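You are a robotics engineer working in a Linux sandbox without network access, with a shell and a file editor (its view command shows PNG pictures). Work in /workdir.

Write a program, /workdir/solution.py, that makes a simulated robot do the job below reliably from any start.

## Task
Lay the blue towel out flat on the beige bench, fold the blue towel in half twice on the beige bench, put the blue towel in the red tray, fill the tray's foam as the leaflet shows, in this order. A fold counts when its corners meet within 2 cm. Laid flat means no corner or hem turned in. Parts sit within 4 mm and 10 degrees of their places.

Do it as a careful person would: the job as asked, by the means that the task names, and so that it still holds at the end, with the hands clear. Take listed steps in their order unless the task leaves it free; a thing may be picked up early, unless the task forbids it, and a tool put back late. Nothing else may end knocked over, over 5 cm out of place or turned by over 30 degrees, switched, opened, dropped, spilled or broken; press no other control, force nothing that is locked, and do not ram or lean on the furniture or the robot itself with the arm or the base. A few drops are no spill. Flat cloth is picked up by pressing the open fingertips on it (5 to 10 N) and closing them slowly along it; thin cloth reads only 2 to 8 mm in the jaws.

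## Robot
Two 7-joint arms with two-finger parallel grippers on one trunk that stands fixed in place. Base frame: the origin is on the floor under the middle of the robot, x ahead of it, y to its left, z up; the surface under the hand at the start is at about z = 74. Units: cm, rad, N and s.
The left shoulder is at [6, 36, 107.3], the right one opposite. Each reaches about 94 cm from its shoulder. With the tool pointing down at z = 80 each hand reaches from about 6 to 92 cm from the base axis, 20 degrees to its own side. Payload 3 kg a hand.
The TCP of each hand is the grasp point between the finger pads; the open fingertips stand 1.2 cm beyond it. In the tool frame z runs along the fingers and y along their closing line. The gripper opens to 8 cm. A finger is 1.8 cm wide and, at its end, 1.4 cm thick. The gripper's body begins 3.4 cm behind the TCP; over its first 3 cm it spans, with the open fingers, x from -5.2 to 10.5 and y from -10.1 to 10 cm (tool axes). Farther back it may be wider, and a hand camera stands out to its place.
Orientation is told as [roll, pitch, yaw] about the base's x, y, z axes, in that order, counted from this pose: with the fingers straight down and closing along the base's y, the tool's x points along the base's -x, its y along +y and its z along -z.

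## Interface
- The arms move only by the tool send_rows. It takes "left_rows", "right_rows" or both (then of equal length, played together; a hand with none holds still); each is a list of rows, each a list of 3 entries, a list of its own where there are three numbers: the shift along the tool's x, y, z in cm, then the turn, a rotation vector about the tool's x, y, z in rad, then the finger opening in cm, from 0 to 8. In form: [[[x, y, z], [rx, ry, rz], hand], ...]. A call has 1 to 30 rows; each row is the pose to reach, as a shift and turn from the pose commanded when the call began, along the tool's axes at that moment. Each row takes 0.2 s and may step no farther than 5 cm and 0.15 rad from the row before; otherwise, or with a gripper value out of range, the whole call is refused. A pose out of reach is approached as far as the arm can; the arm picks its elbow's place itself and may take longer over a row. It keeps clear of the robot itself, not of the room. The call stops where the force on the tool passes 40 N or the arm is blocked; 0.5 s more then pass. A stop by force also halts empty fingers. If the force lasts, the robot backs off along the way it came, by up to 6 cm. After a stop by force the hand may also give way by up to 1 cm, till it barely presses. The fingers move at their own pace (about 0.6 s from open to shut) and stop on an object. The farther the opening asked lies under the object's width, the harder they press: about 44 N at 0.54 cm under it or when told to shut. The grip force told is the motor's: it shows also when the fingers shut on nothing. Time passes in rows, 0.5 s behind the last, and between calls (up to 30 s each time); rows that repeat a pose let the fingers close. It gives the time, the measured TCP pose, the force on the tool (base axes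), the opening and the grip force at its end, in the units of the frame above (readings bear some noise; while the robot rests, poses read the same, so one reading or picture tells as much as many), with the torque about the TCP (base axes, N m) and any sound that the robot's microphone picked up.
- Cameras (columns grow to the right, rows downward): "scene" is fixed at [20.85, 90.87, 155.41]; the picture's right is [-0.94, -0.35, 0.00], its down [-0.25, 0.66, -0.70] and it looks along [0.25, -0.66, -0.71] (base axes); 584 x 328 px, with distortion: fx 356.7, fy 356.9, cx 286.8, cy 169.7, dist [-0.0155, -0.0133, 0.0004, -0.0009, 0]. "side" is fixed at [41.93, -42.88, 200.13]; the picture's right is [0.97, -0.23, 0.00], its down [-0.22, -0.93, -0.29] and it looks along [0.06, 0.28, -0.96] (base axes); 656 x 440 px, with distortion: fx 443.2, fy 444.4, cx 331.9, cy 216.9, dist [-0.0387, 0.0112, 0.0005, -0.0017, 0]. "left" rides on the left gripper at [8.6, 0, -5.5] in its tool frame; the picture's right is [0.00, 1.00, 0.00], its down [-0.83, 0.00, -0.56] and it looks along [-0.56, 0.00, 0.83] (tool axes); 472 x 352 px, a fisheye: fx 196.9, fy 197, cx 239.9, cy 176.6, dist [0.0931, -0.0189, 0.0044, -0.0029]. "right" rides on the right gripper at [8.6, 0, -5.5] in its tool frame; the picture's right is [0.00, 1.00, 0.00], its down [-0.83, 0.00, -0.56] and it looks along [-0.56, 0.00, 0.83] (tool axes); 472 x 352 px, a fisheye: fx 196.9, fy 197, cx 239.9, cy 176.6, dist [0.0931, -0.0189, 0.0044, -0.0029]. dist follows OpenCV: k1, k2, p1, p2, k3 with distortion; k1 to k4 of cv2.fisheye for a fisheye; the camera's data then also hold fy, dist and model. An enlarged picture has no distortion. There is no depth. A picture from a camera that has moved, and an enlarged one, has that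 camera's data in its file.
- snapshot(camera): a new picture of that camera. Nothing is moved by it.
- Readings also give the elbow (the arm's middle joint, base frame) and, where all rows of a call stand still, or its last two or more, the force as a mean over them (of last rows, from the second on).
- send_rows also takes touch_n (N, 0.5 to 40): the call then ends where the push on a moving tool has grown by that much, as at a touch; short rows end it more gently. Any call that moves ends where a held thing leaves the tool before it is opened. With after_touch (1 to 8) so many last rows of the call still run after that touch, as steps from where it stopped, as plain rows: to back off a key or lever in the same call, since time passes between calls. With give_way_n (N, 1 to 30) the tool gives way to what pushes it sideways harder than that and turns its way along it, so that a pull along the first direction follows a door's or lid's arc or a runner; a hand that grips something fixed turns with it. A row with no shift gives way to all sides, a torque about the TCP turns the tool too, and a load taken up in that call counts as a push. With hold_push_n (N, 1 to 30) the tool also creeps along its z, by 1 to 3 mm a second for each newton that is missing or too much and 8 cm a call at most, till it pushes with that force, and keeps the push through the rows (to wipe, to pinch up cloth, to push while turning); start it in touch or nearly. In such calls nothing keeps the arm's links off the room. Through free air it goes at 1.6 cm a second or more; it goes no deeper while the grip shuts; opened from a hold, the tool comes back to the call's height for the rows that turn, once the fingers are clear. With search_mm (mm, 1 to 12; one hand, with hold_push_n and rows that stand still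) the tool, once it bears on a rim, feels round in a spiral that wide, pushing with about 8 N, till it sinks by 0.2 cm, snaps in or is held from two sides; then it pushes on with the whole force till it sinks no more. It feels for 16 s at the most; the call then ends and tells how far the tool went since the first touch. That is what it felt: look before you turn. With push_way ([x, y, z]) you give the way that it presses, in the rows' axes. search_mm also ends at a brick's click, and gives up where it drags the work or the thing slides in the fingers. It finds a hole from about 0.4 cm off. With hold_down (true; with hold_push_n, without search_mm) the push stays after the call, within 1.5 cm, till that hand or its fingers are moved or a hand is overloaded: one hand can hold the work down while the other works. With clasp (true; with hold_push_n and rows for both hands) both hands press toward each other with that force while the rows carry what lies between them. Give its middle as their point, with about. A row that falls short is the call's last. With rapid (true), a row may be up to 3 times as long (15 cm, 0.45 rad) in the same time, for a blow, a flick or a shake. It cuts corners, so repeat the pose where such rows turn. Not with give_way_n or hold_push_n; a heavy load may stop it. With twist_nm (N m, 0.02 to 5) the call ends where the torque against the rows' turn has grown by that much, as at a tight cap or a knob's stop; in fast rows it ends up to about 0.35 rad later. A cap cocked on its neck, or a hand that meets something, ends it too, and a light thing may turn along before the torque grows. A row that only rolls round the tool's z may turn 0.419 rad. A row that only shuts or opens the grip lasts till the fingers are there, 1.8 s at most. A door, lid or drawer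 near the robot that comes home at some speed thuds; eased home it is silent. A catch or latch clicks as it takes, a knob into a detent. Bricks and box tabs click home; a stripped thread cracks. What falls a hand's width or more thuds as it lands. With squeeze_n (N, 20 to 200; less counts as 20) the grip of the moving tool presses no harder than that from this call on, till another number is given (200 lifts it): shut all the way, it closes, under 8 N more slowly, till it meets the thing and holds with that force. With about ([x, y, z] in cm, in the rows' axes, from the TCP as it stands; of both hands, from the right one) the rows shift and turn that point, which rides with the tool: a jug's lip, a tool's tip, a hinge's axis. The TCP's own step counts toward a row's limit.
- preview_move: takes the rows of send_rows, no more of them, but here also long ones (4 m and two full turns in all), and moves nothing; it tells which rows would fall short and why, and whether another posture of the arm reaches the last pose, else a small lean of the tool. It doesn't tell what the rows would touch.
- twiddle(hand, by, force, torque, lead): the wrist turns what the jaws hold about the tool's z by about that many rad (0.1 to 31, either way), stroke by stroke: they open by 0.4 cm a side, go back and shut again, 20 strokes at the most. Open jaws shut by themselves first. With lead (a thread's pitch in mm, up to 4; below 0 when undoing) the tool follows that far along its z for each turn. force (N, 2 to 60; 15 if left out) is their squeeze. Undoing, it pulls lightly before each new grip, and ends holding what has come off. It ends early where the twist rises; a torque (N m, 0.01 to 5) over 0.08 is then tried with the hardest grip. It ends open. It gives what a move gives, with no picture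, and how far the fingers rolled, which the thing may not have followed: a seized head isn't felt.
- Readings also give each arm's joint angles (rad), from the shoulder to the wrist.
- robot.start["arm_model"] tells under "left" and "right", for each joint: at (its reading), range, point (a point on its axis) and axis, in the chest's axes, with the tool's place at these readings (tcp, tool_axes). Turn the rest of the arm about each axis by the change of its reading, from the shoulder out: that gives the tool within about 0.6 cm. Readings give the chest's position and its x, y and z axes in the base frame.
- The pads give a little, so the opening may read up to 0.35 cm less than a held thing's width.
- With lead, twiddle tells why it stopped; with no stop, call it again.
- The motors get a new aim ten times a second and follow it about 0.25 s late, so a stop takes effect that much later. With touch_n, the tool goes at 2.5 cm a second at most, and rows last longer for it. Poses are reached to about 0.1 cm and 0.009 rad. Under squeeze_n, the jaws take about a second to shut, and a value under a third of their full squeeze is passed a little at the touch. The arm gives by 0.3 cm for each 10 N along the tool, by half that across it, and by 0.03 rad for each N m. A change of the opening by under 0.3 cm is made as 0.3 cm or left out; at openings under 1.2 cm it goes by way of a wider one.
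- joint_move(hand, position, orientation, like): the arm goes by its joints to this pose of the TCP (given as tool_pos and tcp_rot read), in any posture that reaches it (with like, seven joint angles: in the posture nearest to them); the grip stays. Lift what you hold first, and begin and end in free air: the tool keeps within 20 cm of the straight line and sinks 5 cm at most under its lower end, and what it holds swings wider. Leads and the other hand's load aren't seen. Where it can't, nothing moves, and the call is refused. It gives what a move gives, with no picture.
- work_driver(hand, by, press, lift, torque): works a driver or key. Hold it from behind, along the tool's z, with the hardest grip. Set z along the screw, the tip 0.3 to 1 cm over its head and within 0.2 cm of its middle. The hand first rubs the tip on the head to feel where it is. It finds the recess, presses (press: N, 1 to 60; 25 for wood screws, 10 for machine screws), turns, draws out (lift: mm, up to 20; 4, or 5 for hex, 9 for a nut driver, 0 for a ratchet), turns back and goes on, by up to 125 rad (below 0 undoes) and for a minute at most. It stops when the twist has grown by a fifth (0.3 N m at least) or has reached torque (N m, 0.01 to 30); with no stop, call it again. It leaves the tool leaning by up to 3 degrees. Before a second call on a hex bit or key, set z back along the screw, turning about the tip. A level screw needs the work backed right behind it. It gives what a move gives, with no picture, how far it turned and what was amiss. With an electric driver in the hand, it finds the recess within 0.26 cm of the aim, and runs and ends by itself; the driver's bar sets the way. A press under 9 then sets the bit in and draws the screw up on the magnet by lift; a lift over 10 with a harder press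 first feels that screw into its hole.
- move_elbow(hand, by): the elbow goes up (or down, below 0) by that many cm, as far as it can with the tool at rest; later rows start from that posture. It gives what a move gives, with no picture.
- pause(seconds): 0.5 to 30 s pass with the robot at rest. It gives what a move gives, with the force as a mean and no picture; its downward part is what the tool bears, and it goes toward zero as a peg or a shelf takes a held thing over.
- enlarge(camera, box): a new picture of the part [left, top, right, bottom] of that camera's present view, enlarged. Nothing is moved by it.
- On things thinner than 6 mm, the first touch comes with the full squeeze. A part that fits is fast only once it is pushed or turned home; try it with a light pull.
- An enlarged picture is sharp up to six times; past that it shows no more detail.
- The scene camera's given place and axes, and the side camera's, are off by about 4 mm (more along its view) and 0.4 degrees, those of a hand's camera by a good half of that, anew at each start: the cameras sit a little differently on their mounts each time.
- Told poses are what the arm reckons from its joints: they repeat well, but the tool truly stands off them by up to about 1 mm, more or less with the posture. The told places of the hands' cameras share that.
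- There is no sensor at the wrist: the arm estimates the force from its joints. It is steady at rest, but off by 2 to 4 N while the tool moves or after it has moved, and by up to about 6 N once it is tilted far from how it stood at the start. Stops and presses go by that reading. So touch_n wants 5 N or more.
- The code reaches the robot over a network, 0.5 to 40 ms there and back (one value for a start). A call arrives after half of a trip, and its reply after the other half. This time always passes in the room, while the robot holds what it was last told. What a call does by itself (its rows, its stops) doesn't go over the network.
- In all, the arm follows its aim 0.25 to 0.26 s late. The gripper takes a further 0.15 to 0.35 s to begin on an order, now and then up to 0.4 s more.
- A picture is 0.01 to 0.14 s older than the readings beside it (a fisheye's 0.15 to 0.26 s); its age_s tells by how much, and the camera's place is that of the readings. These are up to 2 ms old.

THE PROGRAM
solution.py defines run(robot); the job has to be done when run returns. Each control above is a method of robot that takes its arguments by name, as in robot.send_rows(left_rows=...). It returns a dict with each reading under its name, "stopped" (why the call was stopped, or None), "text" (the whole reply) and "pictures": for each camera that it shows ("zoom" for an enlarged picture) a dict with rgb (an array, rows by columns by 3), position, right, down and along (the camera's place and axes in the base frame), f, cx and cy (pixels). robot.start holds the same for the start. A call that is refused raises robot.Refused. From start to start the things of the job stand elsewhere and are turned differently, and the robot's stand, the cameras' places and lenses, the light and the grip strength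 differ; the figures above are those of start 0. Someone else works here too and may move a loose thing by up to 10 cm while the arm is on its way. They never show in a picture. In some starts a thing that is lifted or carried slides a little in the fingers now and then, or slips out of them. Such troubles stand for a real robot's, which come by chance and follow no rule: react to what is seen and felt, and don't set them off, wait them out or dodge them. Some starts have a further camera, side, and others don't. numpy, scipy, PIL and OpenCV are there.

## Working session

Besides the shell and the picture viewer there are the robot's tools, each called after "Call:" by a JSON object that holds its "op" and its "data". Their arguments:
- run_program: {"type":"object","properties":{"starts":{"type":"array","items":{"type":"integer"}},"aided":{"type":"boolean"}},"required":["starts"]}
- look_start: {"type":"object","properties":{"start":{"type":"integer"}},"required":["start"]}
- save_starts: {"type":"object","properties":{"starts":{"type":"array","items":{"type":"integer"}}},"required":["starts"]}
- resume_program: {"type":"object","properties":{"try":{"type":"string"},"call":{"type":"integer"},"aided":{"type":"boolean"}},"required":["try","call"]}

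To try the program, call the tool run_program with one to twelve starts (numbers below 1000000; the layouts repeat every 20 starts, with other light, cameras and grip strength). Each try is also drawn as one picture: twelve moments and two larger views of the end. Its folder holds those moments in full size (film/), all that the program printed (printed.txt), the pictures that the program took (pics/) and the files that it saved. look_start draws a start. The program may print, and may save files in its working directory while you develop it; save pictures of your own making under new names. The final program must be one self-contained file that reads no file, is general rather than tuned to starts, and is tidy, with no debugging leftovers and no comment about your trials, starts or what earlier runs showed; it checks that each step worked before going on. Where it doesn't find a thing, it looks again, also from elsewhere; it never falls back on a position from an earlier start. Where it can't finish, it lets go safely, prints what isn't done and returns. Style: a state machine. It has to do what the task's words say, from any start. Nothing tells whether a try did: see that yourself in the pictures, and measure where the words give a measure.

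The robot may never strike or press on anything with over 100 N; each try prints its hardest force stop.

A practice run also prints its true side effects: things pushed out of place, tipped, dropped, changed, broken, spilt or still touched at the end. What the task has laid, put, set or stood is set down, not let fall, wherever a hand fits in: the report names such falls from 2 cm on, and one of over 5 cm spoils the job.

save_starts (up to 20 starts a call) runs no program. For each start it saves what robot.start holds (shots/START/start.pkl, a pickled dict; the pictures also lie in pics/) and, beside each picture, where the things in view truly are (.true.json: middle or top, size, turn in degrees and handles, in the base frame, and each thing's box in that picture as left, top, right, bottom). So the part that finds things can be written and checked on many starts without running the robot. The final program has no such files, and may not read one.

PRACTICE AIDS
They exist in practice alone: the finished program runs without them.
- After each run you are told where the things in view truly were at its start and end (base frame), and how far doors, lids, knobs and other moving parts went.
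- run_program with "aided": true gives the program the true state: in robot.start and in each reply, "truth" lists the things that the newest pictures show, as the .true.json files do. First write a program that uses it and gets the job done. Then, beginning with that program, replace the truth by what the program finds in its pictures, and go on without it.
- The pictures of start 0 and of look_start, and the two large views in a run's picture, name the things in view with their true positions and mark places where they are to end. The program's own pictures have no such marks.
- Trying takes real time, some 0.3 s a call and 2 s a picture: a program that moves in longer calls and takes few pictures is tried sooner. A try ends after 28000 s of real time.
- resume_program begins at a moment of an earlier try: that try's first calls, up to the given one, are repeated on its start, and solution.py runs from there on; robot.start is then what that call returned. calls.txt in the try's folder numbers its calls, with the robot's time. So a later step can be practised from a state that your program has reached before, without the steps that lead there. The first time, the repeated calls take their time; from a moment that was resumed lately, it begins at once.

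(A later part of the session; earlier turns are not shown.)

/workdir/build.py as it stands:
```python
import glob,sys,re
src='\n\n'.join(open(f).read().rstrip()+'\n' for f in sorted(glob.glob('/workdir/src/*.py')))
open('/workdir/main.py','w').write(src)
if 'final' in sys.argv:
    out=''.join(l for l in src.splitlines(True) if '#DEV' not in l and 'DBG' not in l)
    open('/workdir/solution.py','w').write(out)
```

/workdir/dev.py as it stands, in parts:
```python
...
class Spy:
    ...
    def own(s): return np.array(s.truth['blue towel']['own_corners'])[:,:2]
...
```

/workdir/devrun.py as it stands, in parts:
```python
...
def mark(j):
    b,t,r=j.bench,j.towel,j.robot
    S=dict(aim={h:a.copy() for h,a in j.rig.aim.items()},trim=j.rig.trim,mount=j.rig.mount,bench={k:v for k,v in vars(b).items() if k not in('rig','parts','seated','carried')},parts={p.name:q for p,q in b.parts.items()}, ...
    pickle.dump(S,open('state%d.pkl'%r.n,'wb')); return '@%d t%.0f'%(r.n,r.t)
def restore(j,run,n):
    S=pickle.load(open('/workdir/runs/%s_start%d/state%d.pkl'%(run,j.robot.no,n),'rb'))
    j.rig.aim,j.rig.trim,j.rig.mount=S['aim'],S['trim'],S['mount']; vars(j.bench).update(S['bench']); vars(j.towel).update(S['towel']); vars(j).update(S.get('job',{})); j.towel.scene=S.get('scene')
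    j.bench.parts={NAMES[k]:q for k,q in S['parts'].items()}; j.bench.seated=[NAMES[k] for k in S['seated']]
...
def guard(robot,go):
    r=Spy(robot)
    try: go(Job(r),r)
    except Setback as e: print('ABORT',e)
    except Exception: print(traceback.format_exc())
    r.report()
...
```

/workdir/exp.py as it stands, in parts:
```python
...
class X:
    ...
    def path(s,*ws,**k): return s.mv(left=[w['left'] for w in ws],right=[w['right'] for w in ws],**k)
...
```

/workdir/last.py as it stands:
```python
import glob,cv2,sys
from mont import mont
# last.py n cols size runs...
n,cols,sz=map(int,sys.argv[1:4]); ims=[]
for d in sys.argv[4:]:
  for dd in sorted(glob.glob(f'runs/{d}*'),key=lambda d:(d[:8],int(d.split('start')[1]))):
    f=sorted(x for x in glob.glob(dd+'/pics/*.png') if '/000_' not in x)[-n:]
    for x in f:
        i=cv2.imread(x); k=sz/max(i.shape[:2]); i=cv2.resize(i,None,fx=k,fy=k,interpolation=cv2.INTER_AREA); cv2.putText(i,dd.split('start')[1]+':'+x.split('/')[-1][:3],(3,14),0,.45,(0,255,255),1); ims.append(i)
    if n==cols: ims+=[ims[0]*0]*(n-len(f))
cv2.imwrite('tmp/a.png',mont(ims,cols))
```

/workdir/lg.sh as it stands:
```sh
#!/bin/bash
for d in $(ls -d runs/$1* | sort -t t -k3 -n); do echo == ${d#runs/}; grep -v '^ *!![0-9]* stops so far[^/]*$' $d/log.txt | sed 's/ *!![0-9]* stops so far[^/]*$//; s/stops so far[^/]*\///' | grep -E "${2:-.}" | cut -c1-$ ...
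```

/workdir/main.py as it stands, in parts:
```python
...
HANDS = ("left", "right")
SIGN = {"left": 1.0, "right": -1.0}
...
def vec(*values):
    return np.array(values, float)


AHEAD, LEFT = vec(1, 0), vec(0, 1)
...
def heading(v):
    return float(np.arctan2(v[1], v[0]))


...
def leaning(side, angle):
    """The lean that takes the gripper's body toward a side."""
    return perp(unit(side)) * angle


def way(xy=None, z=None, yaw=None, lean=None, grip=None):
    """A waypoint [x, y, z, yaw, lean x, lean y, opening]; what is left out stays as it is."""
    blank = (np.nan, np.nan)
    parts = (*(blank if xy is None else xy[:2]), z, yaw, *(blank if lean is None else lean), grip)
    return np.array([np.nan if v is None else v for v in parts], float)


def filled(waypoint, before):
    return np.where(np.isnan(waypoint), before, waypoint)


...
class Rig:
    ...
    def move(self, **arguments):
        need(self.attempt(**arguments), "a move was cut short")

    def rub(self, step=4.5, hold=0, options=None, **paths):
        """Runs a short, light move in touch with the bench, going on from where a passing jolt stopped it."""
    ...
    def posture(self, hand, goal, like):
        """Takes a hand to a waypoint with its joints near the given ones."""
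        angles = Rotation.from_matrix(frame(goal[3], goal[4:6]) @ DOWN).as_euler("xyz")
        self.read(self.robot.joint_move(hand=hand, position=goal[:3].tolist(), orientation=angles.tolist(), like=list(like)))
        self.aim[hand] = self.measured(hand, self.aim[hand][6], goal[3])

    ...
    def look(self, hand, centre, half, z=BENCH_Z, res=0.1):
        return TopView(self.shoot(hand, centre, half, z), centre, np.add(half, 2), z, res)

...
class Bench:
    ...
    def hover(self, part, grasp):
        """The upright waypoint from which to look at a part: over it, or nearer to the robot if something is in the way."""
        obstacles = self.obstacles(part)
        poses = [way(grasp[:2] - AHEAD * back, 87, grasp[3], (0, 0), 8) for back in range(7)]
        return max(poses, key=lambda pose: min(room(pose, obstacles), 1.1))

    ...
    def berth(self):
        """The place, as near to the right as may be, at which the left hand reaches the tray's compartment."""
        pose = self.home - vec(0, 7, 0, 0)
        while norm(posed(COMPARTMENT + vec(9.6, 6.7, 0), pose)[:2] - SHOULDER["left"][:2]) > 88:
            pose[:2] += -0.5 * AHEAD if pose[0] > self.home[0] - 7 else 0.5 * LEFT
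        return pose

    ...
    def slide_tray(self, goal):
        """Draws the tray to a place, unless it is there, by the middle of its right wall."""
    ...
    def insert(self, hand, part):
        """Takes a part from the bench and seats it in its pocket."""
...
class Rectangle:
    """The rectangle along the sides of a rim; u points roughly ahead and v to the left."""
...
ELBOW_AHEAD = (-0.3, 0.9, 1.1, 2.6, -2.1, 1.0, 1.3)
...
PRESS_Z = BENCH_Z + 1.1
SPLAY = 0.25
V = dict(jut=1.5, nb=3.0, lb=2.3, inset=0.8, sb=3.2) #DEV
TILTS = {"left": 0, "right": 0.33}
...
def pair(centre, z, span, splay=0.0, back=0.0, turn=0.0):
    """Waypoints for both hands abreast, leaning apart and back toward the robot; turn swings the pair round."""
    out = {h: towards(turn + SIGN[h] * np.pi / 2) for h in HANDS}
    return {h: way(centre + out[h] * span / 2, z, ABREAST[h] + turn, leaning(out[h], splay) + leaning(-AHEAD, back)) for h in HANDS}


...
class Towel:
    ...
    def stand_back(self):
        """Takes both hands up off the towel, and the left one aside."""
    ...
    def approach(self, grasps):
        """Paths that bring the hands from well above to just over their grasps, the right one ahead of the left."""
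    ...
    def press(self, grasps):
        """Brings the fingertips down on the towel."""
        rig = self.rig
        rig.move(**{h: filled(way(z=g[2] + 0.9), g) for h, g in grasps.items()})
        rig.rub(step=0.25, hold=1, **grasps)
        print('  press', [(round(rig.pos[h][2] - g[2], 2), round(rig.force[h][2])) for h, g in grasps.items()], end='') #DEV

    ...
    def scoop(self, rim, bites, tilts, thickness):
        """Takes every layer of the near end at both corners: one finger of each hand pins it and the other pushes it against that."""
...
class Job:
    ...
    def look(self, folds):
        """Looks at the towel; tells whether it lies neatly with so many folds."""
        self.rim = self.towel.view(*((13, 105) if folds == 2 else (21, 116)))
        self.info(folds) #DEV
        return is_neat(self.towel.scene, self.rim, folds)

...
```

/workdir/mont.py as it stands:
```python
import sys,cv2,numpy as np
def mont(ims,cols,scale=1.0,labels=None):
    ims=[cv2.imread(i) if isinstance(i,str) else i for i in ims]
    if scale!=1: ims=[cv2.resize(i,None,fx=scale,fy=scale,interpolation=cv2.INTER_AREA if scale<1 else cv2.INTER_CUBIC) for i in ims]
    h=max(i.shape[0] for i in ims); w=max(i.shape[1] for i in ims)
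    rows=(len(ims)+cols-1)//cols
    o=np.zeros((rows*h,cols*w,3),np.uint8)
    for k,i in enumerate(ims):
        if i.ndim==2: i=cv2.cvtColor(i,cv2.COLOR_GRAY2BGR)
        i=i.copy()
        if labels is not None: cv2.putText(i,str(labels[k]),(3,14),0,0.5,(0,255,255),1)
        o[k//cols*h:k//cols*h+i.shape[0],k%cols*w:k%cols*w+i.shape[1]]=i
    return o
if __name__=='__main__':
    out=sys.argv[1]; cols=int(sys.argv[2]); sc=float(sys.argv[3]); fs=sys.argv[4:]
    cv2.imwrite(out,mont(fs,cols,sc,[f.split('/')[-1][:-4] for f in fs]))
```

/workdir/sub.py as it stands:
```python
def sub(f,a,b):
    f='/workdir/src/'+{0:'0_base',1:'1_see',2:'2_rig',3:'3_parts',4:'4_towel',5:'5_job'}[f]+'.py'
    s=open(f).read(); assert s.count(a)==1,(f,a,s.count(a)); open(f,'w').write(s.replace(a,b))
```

View /workdir/tmp/a.png

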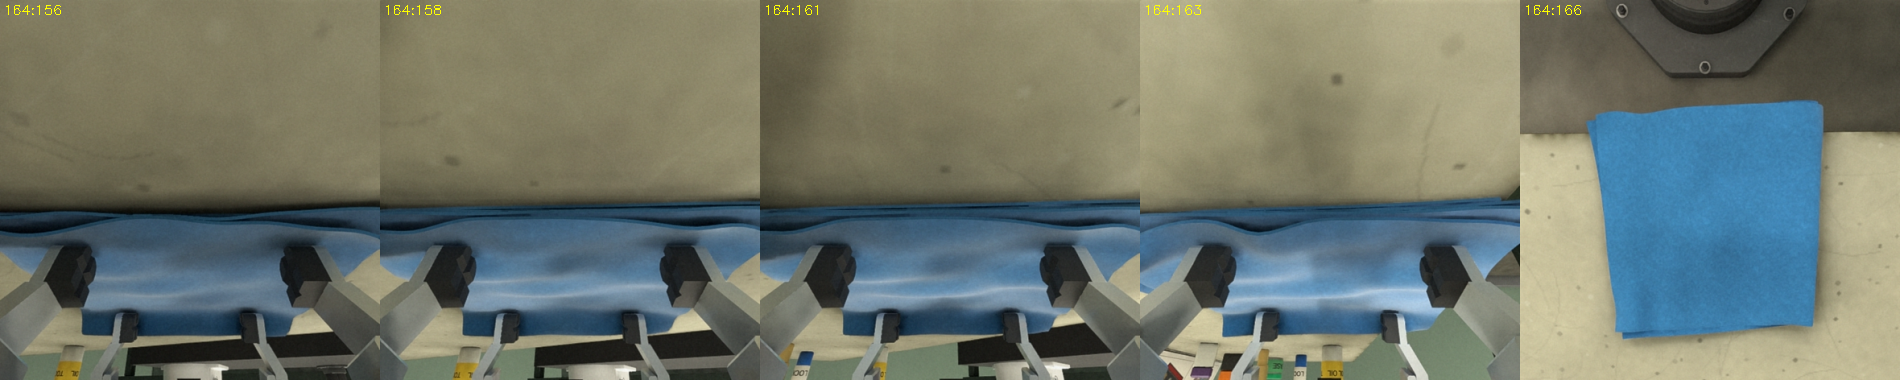

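```bash
cd /workdir; python - <<'E'
from sub import sub
sub(4,'''    def stow(self, rim):
        """Scoops up both ends of the last crease and trails the folded towel into the tray's compartment."""
        box, tray = Rectangle(rim), self.bench.tray
        span = self.scoop(rim, dict.fromkeys(HANDS, V['sb']), dict.fromkeys(HANDS, 0), 0.5)
''','''    def turn_out(self, rim):
        """Slides the folded towel round under two fingertips till the side with its four hems juts over the bench's edge."""
        box = Rectangle(rim)
        side = box.centre - box.v * box.size[1] / 2
        goal = vec(self.bench.edge - V['sj'], box.centre[1])
        start = way(side + box.v * 5.5, PRESS_Z + V['dz'], heading(box.v), (0, 0), 8)
        self.rig.move(**self.approach({"right": start}))
        self.press({"right": start})
        self.rig.rub(step=V['ds'], hold=1, right=way(goal + AHEAD * 5.5, yaw=0))
        print(' slid', self.rig.force["right"]) #DEV
        self.centre = goal + AHEAD * 8.4

    def stow(self, rim):
        """Takes the folded towel by the corners of its jutting side and trails it into the tray's compartment."""
        box, tray = Rectangle(rim), self.bench.tray
        span = self.scoop(rim, dict.fromkeys(HANDS, V['sb']), dict.fromkeys(HANDS, TILTS["right"]), 0.5)
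''')
sub(4,"inset=0.8, sb=3.2)","inset=0.8, sb=3.0, sj=1.6, dz=0.3, ds=1.5)")
sub(4,'''        rig.posture("right", filled(way(hover["right"][:2] + box.u * 3, 88), hover["right"]), ELBOW_AHEAD)
        high = filled(way(hover["left"][:2] + box.u * 6 + box.v * 3, 90), hover["left"])
        rig.move(left=[high, hover["left"]], right=[way(grip=hover["right"][6]), hover["right"]])
''','''        high = {h: filled(way(hover[h][:2] + box.u * 4 + SIGN[h] * box.v * 2, 88), hover[h]) for h in HANDS}
        for hand in HANDS[::-1]:
            if tilts[hand]:
                rig.posture(hand, high[hand], ELBOW_AHEAD)
        rig.move(**{h: [high[h], hover[h]] for h in HANDS})
''')
E
python build.py; cat > solution.py <<'E'
import sys
sys.path.insert(0,'/workdir')
from devrun import *
AT={164:119,165:133,171:107,173:102,178:251,179:382}
def run(robot): guard(robot,go)
def go(j,r):
    main.V['pics']=1
    restore(j,'061',AT[r.no]); t,rig,b=j.towel,j.rig,j.bench
    t.turn_out(j.rim); j.look(2)
    b.slide_tray(b.berth()); j.look(2)
    t.stow(j.rim); j.look(2)
E
```

```text
(no output)
```

Call:
{"op": "resume_program", "data": {"try": "061_start164", "call": 119, "aided": true}}

```text
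start 164: the program ran to its end; ended at 268 s after 31 calls; force stops 1, the hardest at 40 N; side effects: shift tray is still touched; picture: runs/063_start164/film.png
truly, at the start (base frame, cm): blue towel middle [71.4, 5.6, 76.0], its own corners [[73.8, 6.3, 74.1], [79.7, -1.6, 75.3], [75.1, -6.2, 75.9], [62.4, 13.8, 77.1]], 29% lying open; beige bench top [69.8, 3.0, 74.0], turned -90.0 degrees; red tray top [73.0, -29.0, 74.4], turned -90.0 degrees; grease tin middle [65.1, 15.6, 75.8], turned -90.0 degrees; oil bottle middle [50.9, 31.8, 78.3], turned -137.0 degrees; threadlock bottle middle [57.0, 46.1, 77.5], turned 121.0 degrees; bit case middle [68.8, 24.3, 76.1], turned -10.0 degrees; earplug case middle [69.6, 30.0, 76.0], turned -17.0 degrees; air coupling middle [62.7, 37.2, 76.1], turned 115.0 degrees; red tray middle [66.5, -29.0, 75.5], turned -90.0 degrees; leaflet middle [86.0, 40.6, 88.3], turned -89.0 degrees
truly, at the end (base frame, cm): blue towel middle [57.0, 0.8, 74.5], its own corners [[45.2, -7.0, 74.5], [61.5, -9.2, 74.1], [57.4, -10.2, 74.1], [53.5, -10.8, 74.6]], 35% lying open; beige bench top [69.8, 3.0, 74.0], turned -90.0 degrees; red tray top [66.1, -24.2, 74.4], turned -91.0 degrees; grease tin middle [64.2, 53.7, 75.8], turned 6.0 degrees; oil bottle middle [50.9, 31.8, 78.3], turned -137.0 degrees; threadlock bottle middle [57.0, 46.1, 77.5], turned 121.0 degrees; bit case middle [69.2, 44.8, 76.1], turned 180.0 degrees; earplug case middle [69.6, 30.0, 76.0], turned -17.0 degrees; air coupling middle [62.7, 37.2, 76.1], turned 115.0 degrees; red tray middle [59.6, -24.1, 75.5], turned -91.0 degrees
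```

```bash
cd /workdir; ./lg.sh 063; python last.py 9 5 380 063
```

```text
== 063_start164
  press [(0.24, 3)] slid [1.2 0.1 0.8]
[look2] #9 t237/44 (-0.8 10.5 0.5) (15.5 8.3 0.1) (11.4 7.3 0.1) (7.5 6.7 0.6) 0.35 top 3.7 meet 4.2
   neat False [22.57 16.69] area 367 fill 0.975 gap 2.7 groove 7.8 6.8 c [10.79  5.55] 0.58
[look2] #25 t260/79 (-0.8 10.5 0.5) (15.5 8.3 0.1) (11.4 7.3 0.1) (7.5 6.7 0.6) 0.35 top 3.7 meet 4.2
   neat False [22.57 16.77] area 369 fill 0.975 gap 2.7 groove 7.8 6.8 c [10.72  5.66] 0.59
  !!29 stopped in row 1 (right hand):  limit at 40 N
ABORT a move was cut short
[end] #29 t268/88 (-0.8 10.5 0.5) (15.5 8.3 0.1) (11.4 7.3 0.1) (7.5 6.7 0.6) 0.35 top 3.7 meet 4.2
END tray [-6.9  4.9] -1.0 oil 63.36/-0.50/0 gre 72.71/-0.50/0 bit 70.35/-0.50/-89 thr 71.24/-0.50/0 air 69.50/-0.50/0 ear 49.04/-0.50/-16
```

View /workdir/tmp/a.png

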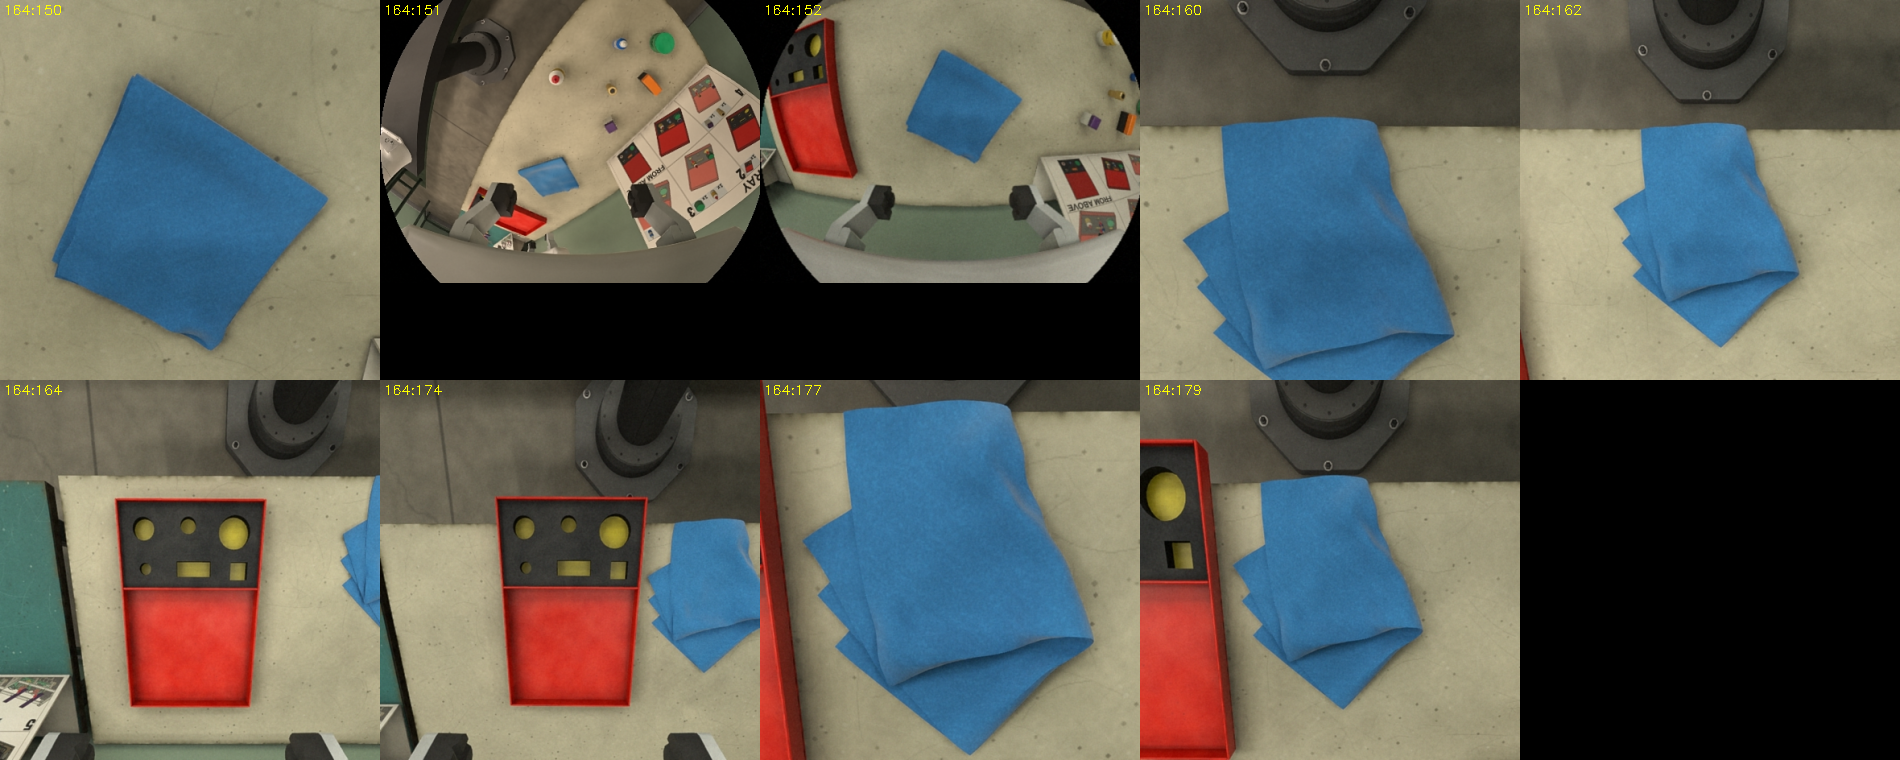

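```bash
cd /workdir; cat > solution.py <<'E'
import sys
sys.path.insert(0,'/workdir')
from devrun import *
AT={164:119,165:133,171:107,173:102,178:251,179:382}
def run(robot): guard(robot,go)
def go(j,r):
    restore(j,'061',AT[r.no]); t,rig,b=j.towel,j.rig,j.bench
    box=Rectangle(j.rim)
    def C(): r.enlarge(camera='right', box=[200, 150, 280, 230]); return r.own()[[1,2,3,0]]
    for lean in (0,.25):
      start=way(box.centre,PRESS_Z+1+.7*lean,heading(box.u)+np.pi/2,leaning(-box.v,lean),8)
      rig.move(**t.approach({'right':start})); rig.move(right=start)
      for dz in (.7,.55,.4,.2):
        for st,sg in((.4,1),(1.5,-1),(1.5,1),(.4,-1))[:2 if dz!=.55 else 4]:
            z=PRESS_Z+dz+.7*lean
            rig.rub(step=.25,hold=1,right=way(z=z)); a=C(); f0=rig.force['right']; p=rig.pos['right'][2]-z
            rig.rub(step=st,hold=1,right=way(rig.aim['right'][:2]+box.v*4*sg,z)); c=C()
            print(lean,dz,st,'defl %.2f %.2f'%(p,rig.pos['right'][2]-z),f0,rig.force['right'],(c-a)@box.v*sg)
      rig.move(right=way(z=80))
E
```

```text
(no output)
```

Call:
{"op": "resume_program", "data": {"try": "061_start164", "call": 119, "aided": true}}

```text
start 164: the program ran to its end; ended at 294 s after 88 calls; force stops 0; side effects: none; picture: runs/064_start164/film.png
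truly, at the start (base frame, cm): blue towel middle [71.4, 5.6, 76.0], its own corners [[73.8, 6.3, 74.1], [79.7, -1.6, 75.3], [75.1, -6.2, 75.9], [62.4, 13.8, 77.1]], 29% lying open; beige bench top [69.8, 3.0, 74.0], turned -90.0 degrees; red tray top [73.0, -29.0, 74.4], turned -90.0 degrees; grease tin middle [65.1, 15.6, 75.8], turned -90.0 degrees; oil bottle middle [50.9, 31.8, 78.3], turned -137.0 degrees; threadlock bottle middle [57.0, 46.1, 77.5], turned 121.0 degrees; bit case middle [68.8, 24.3, 76.1], turned -10.0 degrees; earplug case middle [69.6, 30.0, 76.0], turned -17.0 degrees; air coupling middle [62.7, 37.2, 76.1], turned 115.0 degrees; red tray middle [66.5, -29.0, 75.5], turned -90.0 degrees; leaflet middle [86.0, 40.6, 88.3], turned -89.0 degrees
truly, at the end (base frame, cm): blue towel middle [70.0, 2.3, 74.4], its own corners [[73.6, -8.7, 74.8], [74.0, -7.3, 74.1], [75.0, -7.3, 74.2], [75.8, -7.6, 74.6]], 27% lying open; beige bench top [69.8, 3.0, 74.0], turned -90.0 degrees; red tray top [73.0, -36.0, 74.4], turned -90.0 degrees; grease tin middle [64.2, 53.7, 75.8], turned 6.0 degrees; oil bottle middle [50.9, 31.8, 78.3], turned -137.0 degrees; threadlock bottle middle [57.0, 46.1, 77.5], turned 121.0 degrees; bit case middle [69.2, 44.8, 76.1], turned 180.0 degrees; earplug case middle [69.6, 30.0, 76.0], turned -17.0 degrees; air coupling middle [62.7, 37.2, 76.1], turned 115.0 degrees; red tray middle [66.5, -36.0, 75.5], turned -90.0 degrees; leaflet middle [86.0, 40.6, 88.3], turned -89.0 degrees
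```

```bash
cd /workdir; ./lg.sh 064
```

```text
== 064_start164
0 0.7 0.4 defl 0.00 -0.02 [-0.1  1.2 -1.1] [-0.2 -2.   0.4] [0.   0.   1.09 2.9 ]
0 0.7 1.5 defl -0.03 -0.04 [-0.26 -1.98  0.56] [1.3 2.  0.1] [-0.   -0.    0.94  3.16]
0 0.55 0.4 defl 0.06 0.03 [0.8 2.  1.6] [-2.  -2.1  2.3] [1.56 1.88 3.51 3.86]
0 0.55 1.5 defl 0.03 0.03 [-1.99 -1.98  2.2 ] [1.3 2.9 2.4] [-0.   -0.    2.76  4.05]
0 0.55 1.5 defl 0.03 0.01 [1.34 2.68 2.34] [-0.7 -1.6  2.6] [1.62 1.76 2.93 3.96]
0 0.55 0.4 defl 0.01 0.03 [-0.77 -1.41  2.46] [-0.1  2.5  1.8] [-0.    0.09  3.84  3.93]
0 0.4 0.4 defl 0.16 0.14 [-0.7  2.9  4. ] [-2.4 -3.2  6.4] [0.55 1.01 3.3  3.93]
0 0.4 1.5 defl 0.14 0.14 [-2.39 -3.3   6.47] [0.5 4.3 3.6] [0.22 0.5  3.52 3.79]
0 0.2 0.4 defl 0.31 0.33 [-1.2  3.7  6.8] [-4.  -5.8  8.8] [0.05 0.86 3.52 3.65]
0 0.2 1.5 defl 0.33 0.31 [-3.93 -5.7   8.52] [2.2 5.1 6.3] [0.36 1.13 3.43 3.6 ]
0.25 0.7 0.4 defl -0.06 -0.00 [0.5 0.5 0.9] [ 0.4  0.4 -0.6] [0.   0.   0.54 3.21]
0.25 0.7 1.5 defl -0.02 -0.06 [ 0.38  0.46 -0.56] [0.2 2.3 1.1] [-0.   -0.    0.14  3.13]
0.25 0.55 0.4 defl 0.02 -0.01 [0.4 2.1 2.5] [-1.2 -1.8  3.1] [0.09 0.73 3.94 4.19]
0.25 0.55 1.5 defl -0.01 0.02 [-1.1  -2.1   3.27] [0.9 2.4 1.1] [0.09 0.27 2.71 4.06]
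0.25 0.55 1.5 defl 0.02 0.02 [0.84 2.42 1.03] [-0.6 -2.3  3.2] [0.09 0.14 3.74 4.02]
0.25 0.55 0.4 defl 0.02 0.01 [-0.63 -2.19  3.18] [1.6 1.1 0.5] [0.09 0.82 2.38 3.06]
0.25 0.4 0.4 defl 0.12 0.12 [0.5 0.8 2.5] [-2.7 -2.2  2.9] [0.   1.94 2.34 3.84]
0.25 0.4 1.5 defl 0.12 0.14 [-2.68 -2.19  2.89] [1.4 2.7 5.1] [-0.    1.52  2.11  3.65]
0.25 0.2 0.4 defl 0.31 0.29 [0.2 2.7 8.2] [-2.  -2.9  8.2] [0.   1.36 3.59 3.74]
0.25 0.2 1.5 defl 0.29 0.30 [-1.96 -2.9   8.26] [2.2 3.9 5.2] [-0.    1.45  3.1   3.33]
[end] #86 t294/483 (27.6 8.8 0.8) (28.0 10.2 0.1) (29.0 10.2 0.2) (29.8 9.9 0.6) 0.27 top 2.4 MEET 2.5
END tray [ 0. -7.] 0.0 oil 75.33/-0.50/0 gre 83.39/-0.50/0 bit 80.92/-0.50/-90 thr 82.59/-0.50/0 air 80.78/-0.50/0 ear 58.91/-0.50/-17
```

```bash
cd /workdir; for d in runs/04[4-9]* runs/05*; do echo "${d#runs/} $(date -r $d/log.txt +%H:%M) $(grep -E '^\[' $d/log.txt | grep -E 'meet|MEET' | sed -E 's/^\[([a-zA-Z0-9_ ]*)\].*(meet|MEET) /\1:\2/' | tr '\n' ' ' | cut -c1-170)"; done
```

```text
044_start151 12:57 fold2:meet6.0 
045_start153 13:06 scooped:meet2.8 up:MEET7.6 down:meet0.9 fold2:meet0.8 
046_start153 13:08 scooped:meet5.1 
047_start153 13:16 
048_start153 13:21 
049_start144 13:39 
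049_start151 13:37 
049_start153 13:39 fold1:meet0.5 
049_start158 13:41 fold1:meet0.2 
050_start153 13:55 fold2:MEET2.2 
051_start164 14:17 fold1:meet4.1 fold2:meet2.8 berth:meet2.8 stowed:MEET4.5 
051_start165 14:00 
051_start171 14:15 fold1:meet1.7 fold2:MEET3.5 berth:MEET3.5 
051_start172 14:15 fold1:meet0.6 fold2:MEET5.6 berth:MEET5.6 stowed:MEET6.5 
051_start173 14:14 fold1:meet1.0 fold2:meet1.4 berth:meet1.4 stowed:MEET2.9 
051_start178 14:07 fold1:meet0.9 
051_start179 14:00 
051_start193 14:14 fold1:meet0.5 fold2:meet0.8 berth:meet0.8 stowed:MEET4.2 
052_start153 14:24 
053_start153 14:32 left:meet0.4 lifted:meet0.4 open:MEET5.0 fold2:MEET6.2 
054_start153 14:46 left:meet0.6 hung:MEET5.4 half:meet3.0 down:MEET3.0 turned:MEET3.0 open:MEET3.0 fold2:MEET3.0 
055_start153 14:55 left:meet0.5 half:meet0.5 down:MEET5.4 turned:MEET1.1 open:MEET2.7 fold2:MEET2.7 
056_start153 15:01 left:meet0.5 half:meet0.5 down:MEET5.4 turned:MEET3.5 open:MEET3.4 fold2:MEET5.2 
057_start164 15:18 fold1:meet0.2 lifted:meet1.0 hung:MEET3.8 fold2:MEET5.6 
057_start171 15:13 
057_start173 15:17 fold1:meet0.7 lifted:meet0.7 hung:MEET4.4 fold2:MEET5.1 
057_start178 15:19 fold1:meet0.3 lifted:meet0.5 hung:MEET6.9 fold2:MEET4.8 
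058_start164 15:38 fold1:meet0.6 lifted:meet2.3 down:meet1.9 open:meet0.6 fold2:meet0.6 berth:meet0.6 lifted:meet0.9 
058_start171 15:31 fold1:meet0.4 
058_start173 15:31 fold1:meet0.3 
058_start178 15:32 fold1:meet0.8 
059_start164 15:58 fold1:meet0.8 lifted:meet0.4 down:MEET2.8 fold2:MEET1.3 berth:MEET1.3 lifted:MEET1.3 hung:MEET2.9 down:MEET1.9 stowed:MEET1.9 
059_start171 15:58 fold1:meet0.6 lifted:meet0.6 down:MEET2.8 fold2:MEET2.2 berth:MEET2.2 lifted:MEET2.4 hung:meet4.7 down:meet4.8 stowed:meet4.8 
059_start173 15:56 fold1:meet6.9 lifted:meet7.3 down:meet6.3 fold2:meet4.6 berth:meet4.6 lifted:meet4.5 hung:meet4.0 down:meet2.2 stowed:meet2.4 
059_start178 15:56 fold1:meet0.3 lifted:meet2.6 down:MEET3.6 
```

```bash
cd /workdir; cat > solution.py <<'E'
import sys
sys.path.insert(0,'/workdir')
from devrun import *
AT={164:119,165:133,171:107,173:102,178:251,179:382}
def run(robot): guard(robot,go)
def go(j,r):
    main.V['pics']=1
    restore(j,'061',AT[r.no]); t,rig,b=j.towel,j.rig,j.bench
    box=Rectangle(j.rim); turn=heading(box.u)+np.pi/2
    z=PRESS_Z+.5+.7*SPLAY; goal=vec(b.edge+6.3,box.centre[1]+5)
    def at(k): 
        return {h:filled(way(grip=8),p) for h,p in pair(box.centre+(goal-box.centre)*k,z,11.5,SPLAY,turn=turn*(1-k)).items()}
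    g=at(0)
    rig.move(**t.approach(g)); t.press(g)
    rig.rub(step=.8,hold=1,**{h:[at(k)[h] for k in np.linspace(.1,1,10)] for h in HANDS})
    t.centre=goal; t.stand_back()
    b.slide_tray(b.berth()); j.look(2); print(j.mark())
    t.stow(j.rim); j.look(2)
E
```

```text
(no output)
```

Call:
{"op": "resume_program", "data": {"try": "061_start164", "call": 119, "aided": true}}

```text
start 164: the program ran to its end; ended at 303 s after 46 calls; force stops 0; side effects: none; picture: runs/065_start164/film.png
truly, at the start (base frame, cm): blue towel middle [71.4, 5.6, 76.0], its own corners [[73.8, 6.3, 74.1], [79.7, -1.6, 75.3], [75.1, -6.2, 75.9], [62.4, 13.8, 77.1]], 29% lying open; beige bench top [69.8, 3.0, 74.0], turned -90.0 degrees; red tray top [73.0, -29.0, 74.4], turned -90.0 degrees; grease tin middle [65.1, 15.6, 75.8], turned -90.0 degrees; oil bottle middle [50.9, 31.8, 78.3], turned -137.0 degrees; threadlock bottle middle [57.0, 46.1, 77.5], turned 121.0 degrees; bit case middle [68.8, 24.3, 76.1], turned -10.0 degrees; earplug case middle [69.6, 30.0, 76.0], turned -17.0 degrees; air coupling middle [62.7, 37.2, 76.1], turned 115.0 degrees; red tray middle [66.5, -29.0, 75.5], turned -90.0 degrees; leaflet middle [86.0, 40.6, 88.3], turned -89.0 degrees
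truly, at the end (base frame, cm): blue towel middle [63.7, -23.8, 74.9], its own corners [[55.9, -31.1, 75.7], [56.8, -31.9, 74.5], [56.3, -31.7, 74.5], [55.6, -31.9, 75.4]], 25% lying open; beige bench top [69.8, 3.0, 74.0], turned -90.0 degrees; red tray top [65.6, -23.9, 74.4], turned -90.0 degrees; grease tin middle [64.2, 53.7, 75.8], turned 6.0 degrees; oil bottle middle [50.9, 31.8, 78.3], turned -137.0 degrees; threadlock bottle middle [57.0, 46.1, 77.5], turned 121.0 degrees; bit case middle [69.2, 44.8, 76.1], turned 180.0 degrees; earplug case middle [69.6, 30.0, 76.0], turned -17.0 degrees; air coupling middle [62.7, 37.2, 76.1], turned 115.0 degrees; red tray middle [59.1, -23.9, 75.5], turned -90.0 degrees; leaflet middle [86.0, 40.6, 88.3], turned -89.0 degrees
```

```bash
cd /workdir; ./lg.sh 065; python last.py 6 3 500 065
```

```text
== 065_start164
  press [(0.12, 2), (0.14, 3)][look2] #20 t264/143 (-2.1 15.1 1.1) (-2.0 14.9 0.0) (-2.4 14.8 0.2) (-2.2 14.5 0.8) 0.27 top 1.5 MEET 0.6
   neat True [17.02 16.92] area 289 fill 1.004 gap 0.3 groove 0.0 0.0 c [ 5.74 11.22] 0.04
@20 t264
  press [(0.22, 4), (0.16, 5)] lifted [0.42, 0.46]
[lifted] #31 t278/206 (2.3 15.8 5.3) (2.6 15.1 3.6) (2.6 15.1 3.9) (2.0 15.2 5.4) 0.21 top 5.4 MEET 0.8
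  span 14.1 [-1  4]
[hung] #37 t288/277 (29.2 -13.8 19.7) (29.0 -14.6 18.0) (29.0 -14.6 18.3) (29.0 -14.5 19.9) 0.08 top 20.0 MEET 0.9
[down] #40 t295/324 (13.5 -13.7 3.6) (13.2 -14.5 2.0) (13.3 -14.4 2.3) (13.3 -14.3 3.9) 0.21 top 4.1 MEET 0.9
[look2] #44 t303/358 (9.9 -13.6 1.7) (10.8 -14.4 0.5) (10.3 -14.2 0.5) (9.6 -14.4 1.4) 0.25 top 2.7 MEET 1.2
   neat True [16.93 17.15] area 290 fill 0.999 gap 0.4 groove 0.0 0.0 c [ 18.11 -18.19] 0.02
[end] #44 t303/358 (9.9 -13.6 1.7) (10.8 -14.4 0.5) (10.3 -14.2 0.5) (9.6 -14.4 1.4) 0.25 top 2.7 MEET 1.2
END tray [-7.4  5.1] 0.0 oil 63.42/-0.50/0 gre 72.88/-0.50/0 bit 70.41/-0.50/-90 thr 71.37/-0.50/0 air 69.49/-0.50/0 ear 49.19/-0.50/-17
```

View /workdir/tmp/a.png

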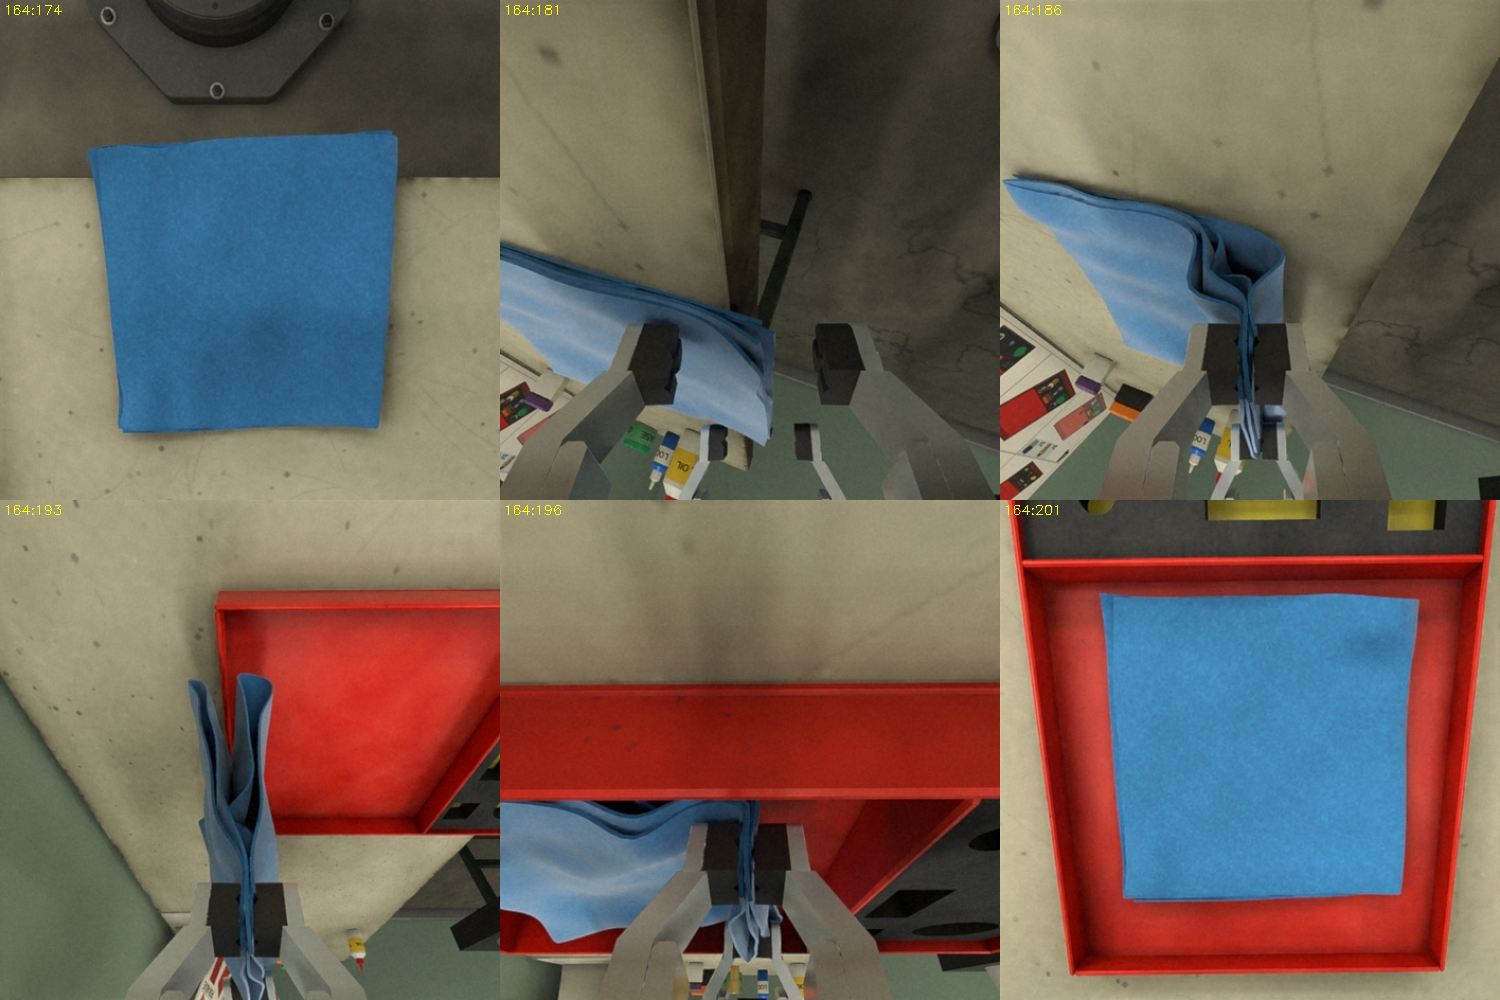

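```bash
cd /workdir; ls; wc -l src/*.py; cat build.py sub.py devrun.py lg.sh; cat solution.py
```

```text
__pycache__
build.py
core.py
data
dev.py
devrun.py
exp.py
heapshow.py
kin.py
last.py
lg.sh
lib.py
main.py
mont.py
pick.py
pics
runs
shots
show.py
solution.py
src
start0
sub.py
t_col.py
t_corner.py
t_foam.py
t_part.py
tmp
  162 src/0_base.py
  175 src/1_see.py
  171 src/2_rig.py
  328 src/3_parts.py
  457 src/4_towel.py
  201 src/5_job.py
 1494 total
import glob,sys,re
src='\n\n'.join(open(f).read().rstrip()+'\n' for f in sorted(glob.glob('/workdir/src/*.py')))
open('/workdir/main.py','w').write(src)
if 'final' in sys.argv:
    out=''.join(l for l in src.splitlines(True) if '#DEV' not in l and 'DBG' not in l)
    open('/workdir/solution.py','w').write(out)
def sub(f,a,b):
    f='/workdir/src/'+{0:'0_base',1:'1_see',2:'2_rig',3:'3_parts',4:'4_towel',5:'5_job'}[f]+'.py'
    s=open(f).read(); assert s.count(a)==1,(f,a,s.count(a)); open(f,'w').write(s.replace(a,b))
import sys,traceback,pickle,os
import main
from main import *
from dev import Spy
NAMES={p.name:p for p in LEAFLET_ORDER}
def mark(j):
    b,t,r=j.bench,j.towel,j.robot
    S=dict(aim={h:a.copy() for h,a in j.rig.aim.items()},trim=j.rig.trim,mount=j.rig.mount,bench={k:v for k,v in vars(b).items() if k not in('rig','parts','seated','carried')},parts={p.name:q for p,q in b.parts.items()},seated=[p.name for p in b.seated],towel=dict(centre=t.centre,lane=t.lane,hint=t.hint),job=dict(visits=j.visits,done=j.done,rim=j.rim,tried=j.tried),scene=t.scene if j.rim is not None and len(j.done)==1 else None)
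    pickle.dump(S,open('state%d.pkl'%r.n,'wb')); return '@%d t%.0f'%(r.n,r.t)
def restore(j,run,n):
    S=pickle.load(open('/workdir/runs/%s_start%d/state%d.pkl'%(run,j.robot.no,n),'rb'))
    j.rig.aim,j.rig.trim,j.rig.mount=S['aim'],S['trim'],S['mount']; vars(j.bench).update(S['bench']); vars(j.towel).update(S['towel']); vars(j).update(S.get('job',{})); j.towel.scene=S.get('scene')
    j.bench.parts={NAMES[k]:q for k,q in S['parts'].items()}; j.bench.seated=[NAMES[k] for k in S['seated']]
def info(j,folds):
    r,rim,v=j.robot,j.rim,j.towel.scene; R=Rectangle(rim); r.tw('look%d'%folds); r.keep('look%d_%d'%(folds,r.n),(rim,v.rgb.astype(np.uint8),v.origin))
    print('   neat',is_neat(v,rim,folds),R.size,'area %.0f fill %.3f gap %.1f'%(area(rim),area(rim)/R.size.prod(),R.corner_gap()),'groove %.1f %.1f'%(grooves(v,rim,1.0),grooves(v,rim,1.8)),'c',R.centre-[r.edge,j.towel.lane],'%.2f'%heading(R.u))
Job.mark=mark; Job.info=info
def guard(robot,go):
    r=Spy(robot)
    try: go(Job(r),r)
    except Setback as e: print('ABORT',e)
    except Exception: print(traceback.format_exc())
    r.report()
def variant(V):
    p='/workdir/tmp/count'; n=int(open(p).read()); open(p,'w').write(str(n+1)); print('variant',n,V[n%len(V)]); return V[n%len(V)]
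#!/bin/bash
for d in $(ls -d runs/$1* | sort -t t -k3 -n); do echo == ${d#runs/}; grep -v '^ *!![0-9]* stops so far[^/]*$' $d/log.txt | sed 's/ *!![0-9]* stops so far[^/]*$//; s/stops so far[^/]*\///' | grep -E "${2:-.}" | cut -c1-${3:-200}; done
import sys
sys.path.insert(0,'/workdir')
from devrun import *
AT={164:119,165:133,171:107,173:102,178:251,179:382}
def run(robot): guard(robot,go)
def go(j,r):
    main.V['pics']=1
    restore(j,'061',AT[r.no]); t,rig,b=j.towel,j.rig,j.bench
    box=Rectangle(j.rim); turn=heading(box.u)+np.pi/2
    z=PRESS_Z+.5+.7*SPLAY; goal=vec(b.edge+6.3,box.centre[1]+5)
    def at(k): 
        return {h:filled(way(grip=8),p) for h,p in pair(box.centre+(goal-box.centre)*k,z,11.5,SPLAY,turn=turn*(1-k)).items()}
    g=at(0)
    rig.move(**t.approach(g)); t.press(g)
    rig.rub(step=.8,hold=1,**{h:[at(k)[h] for k in np.linspace(.1,1,10)] for h in HANDS})
    t.centre=goal; t.stand_back()
    b.slide_tray(b.berth()); j.look(2); print(j.mark())
    t.stow(j.rim); j.look(2)
```

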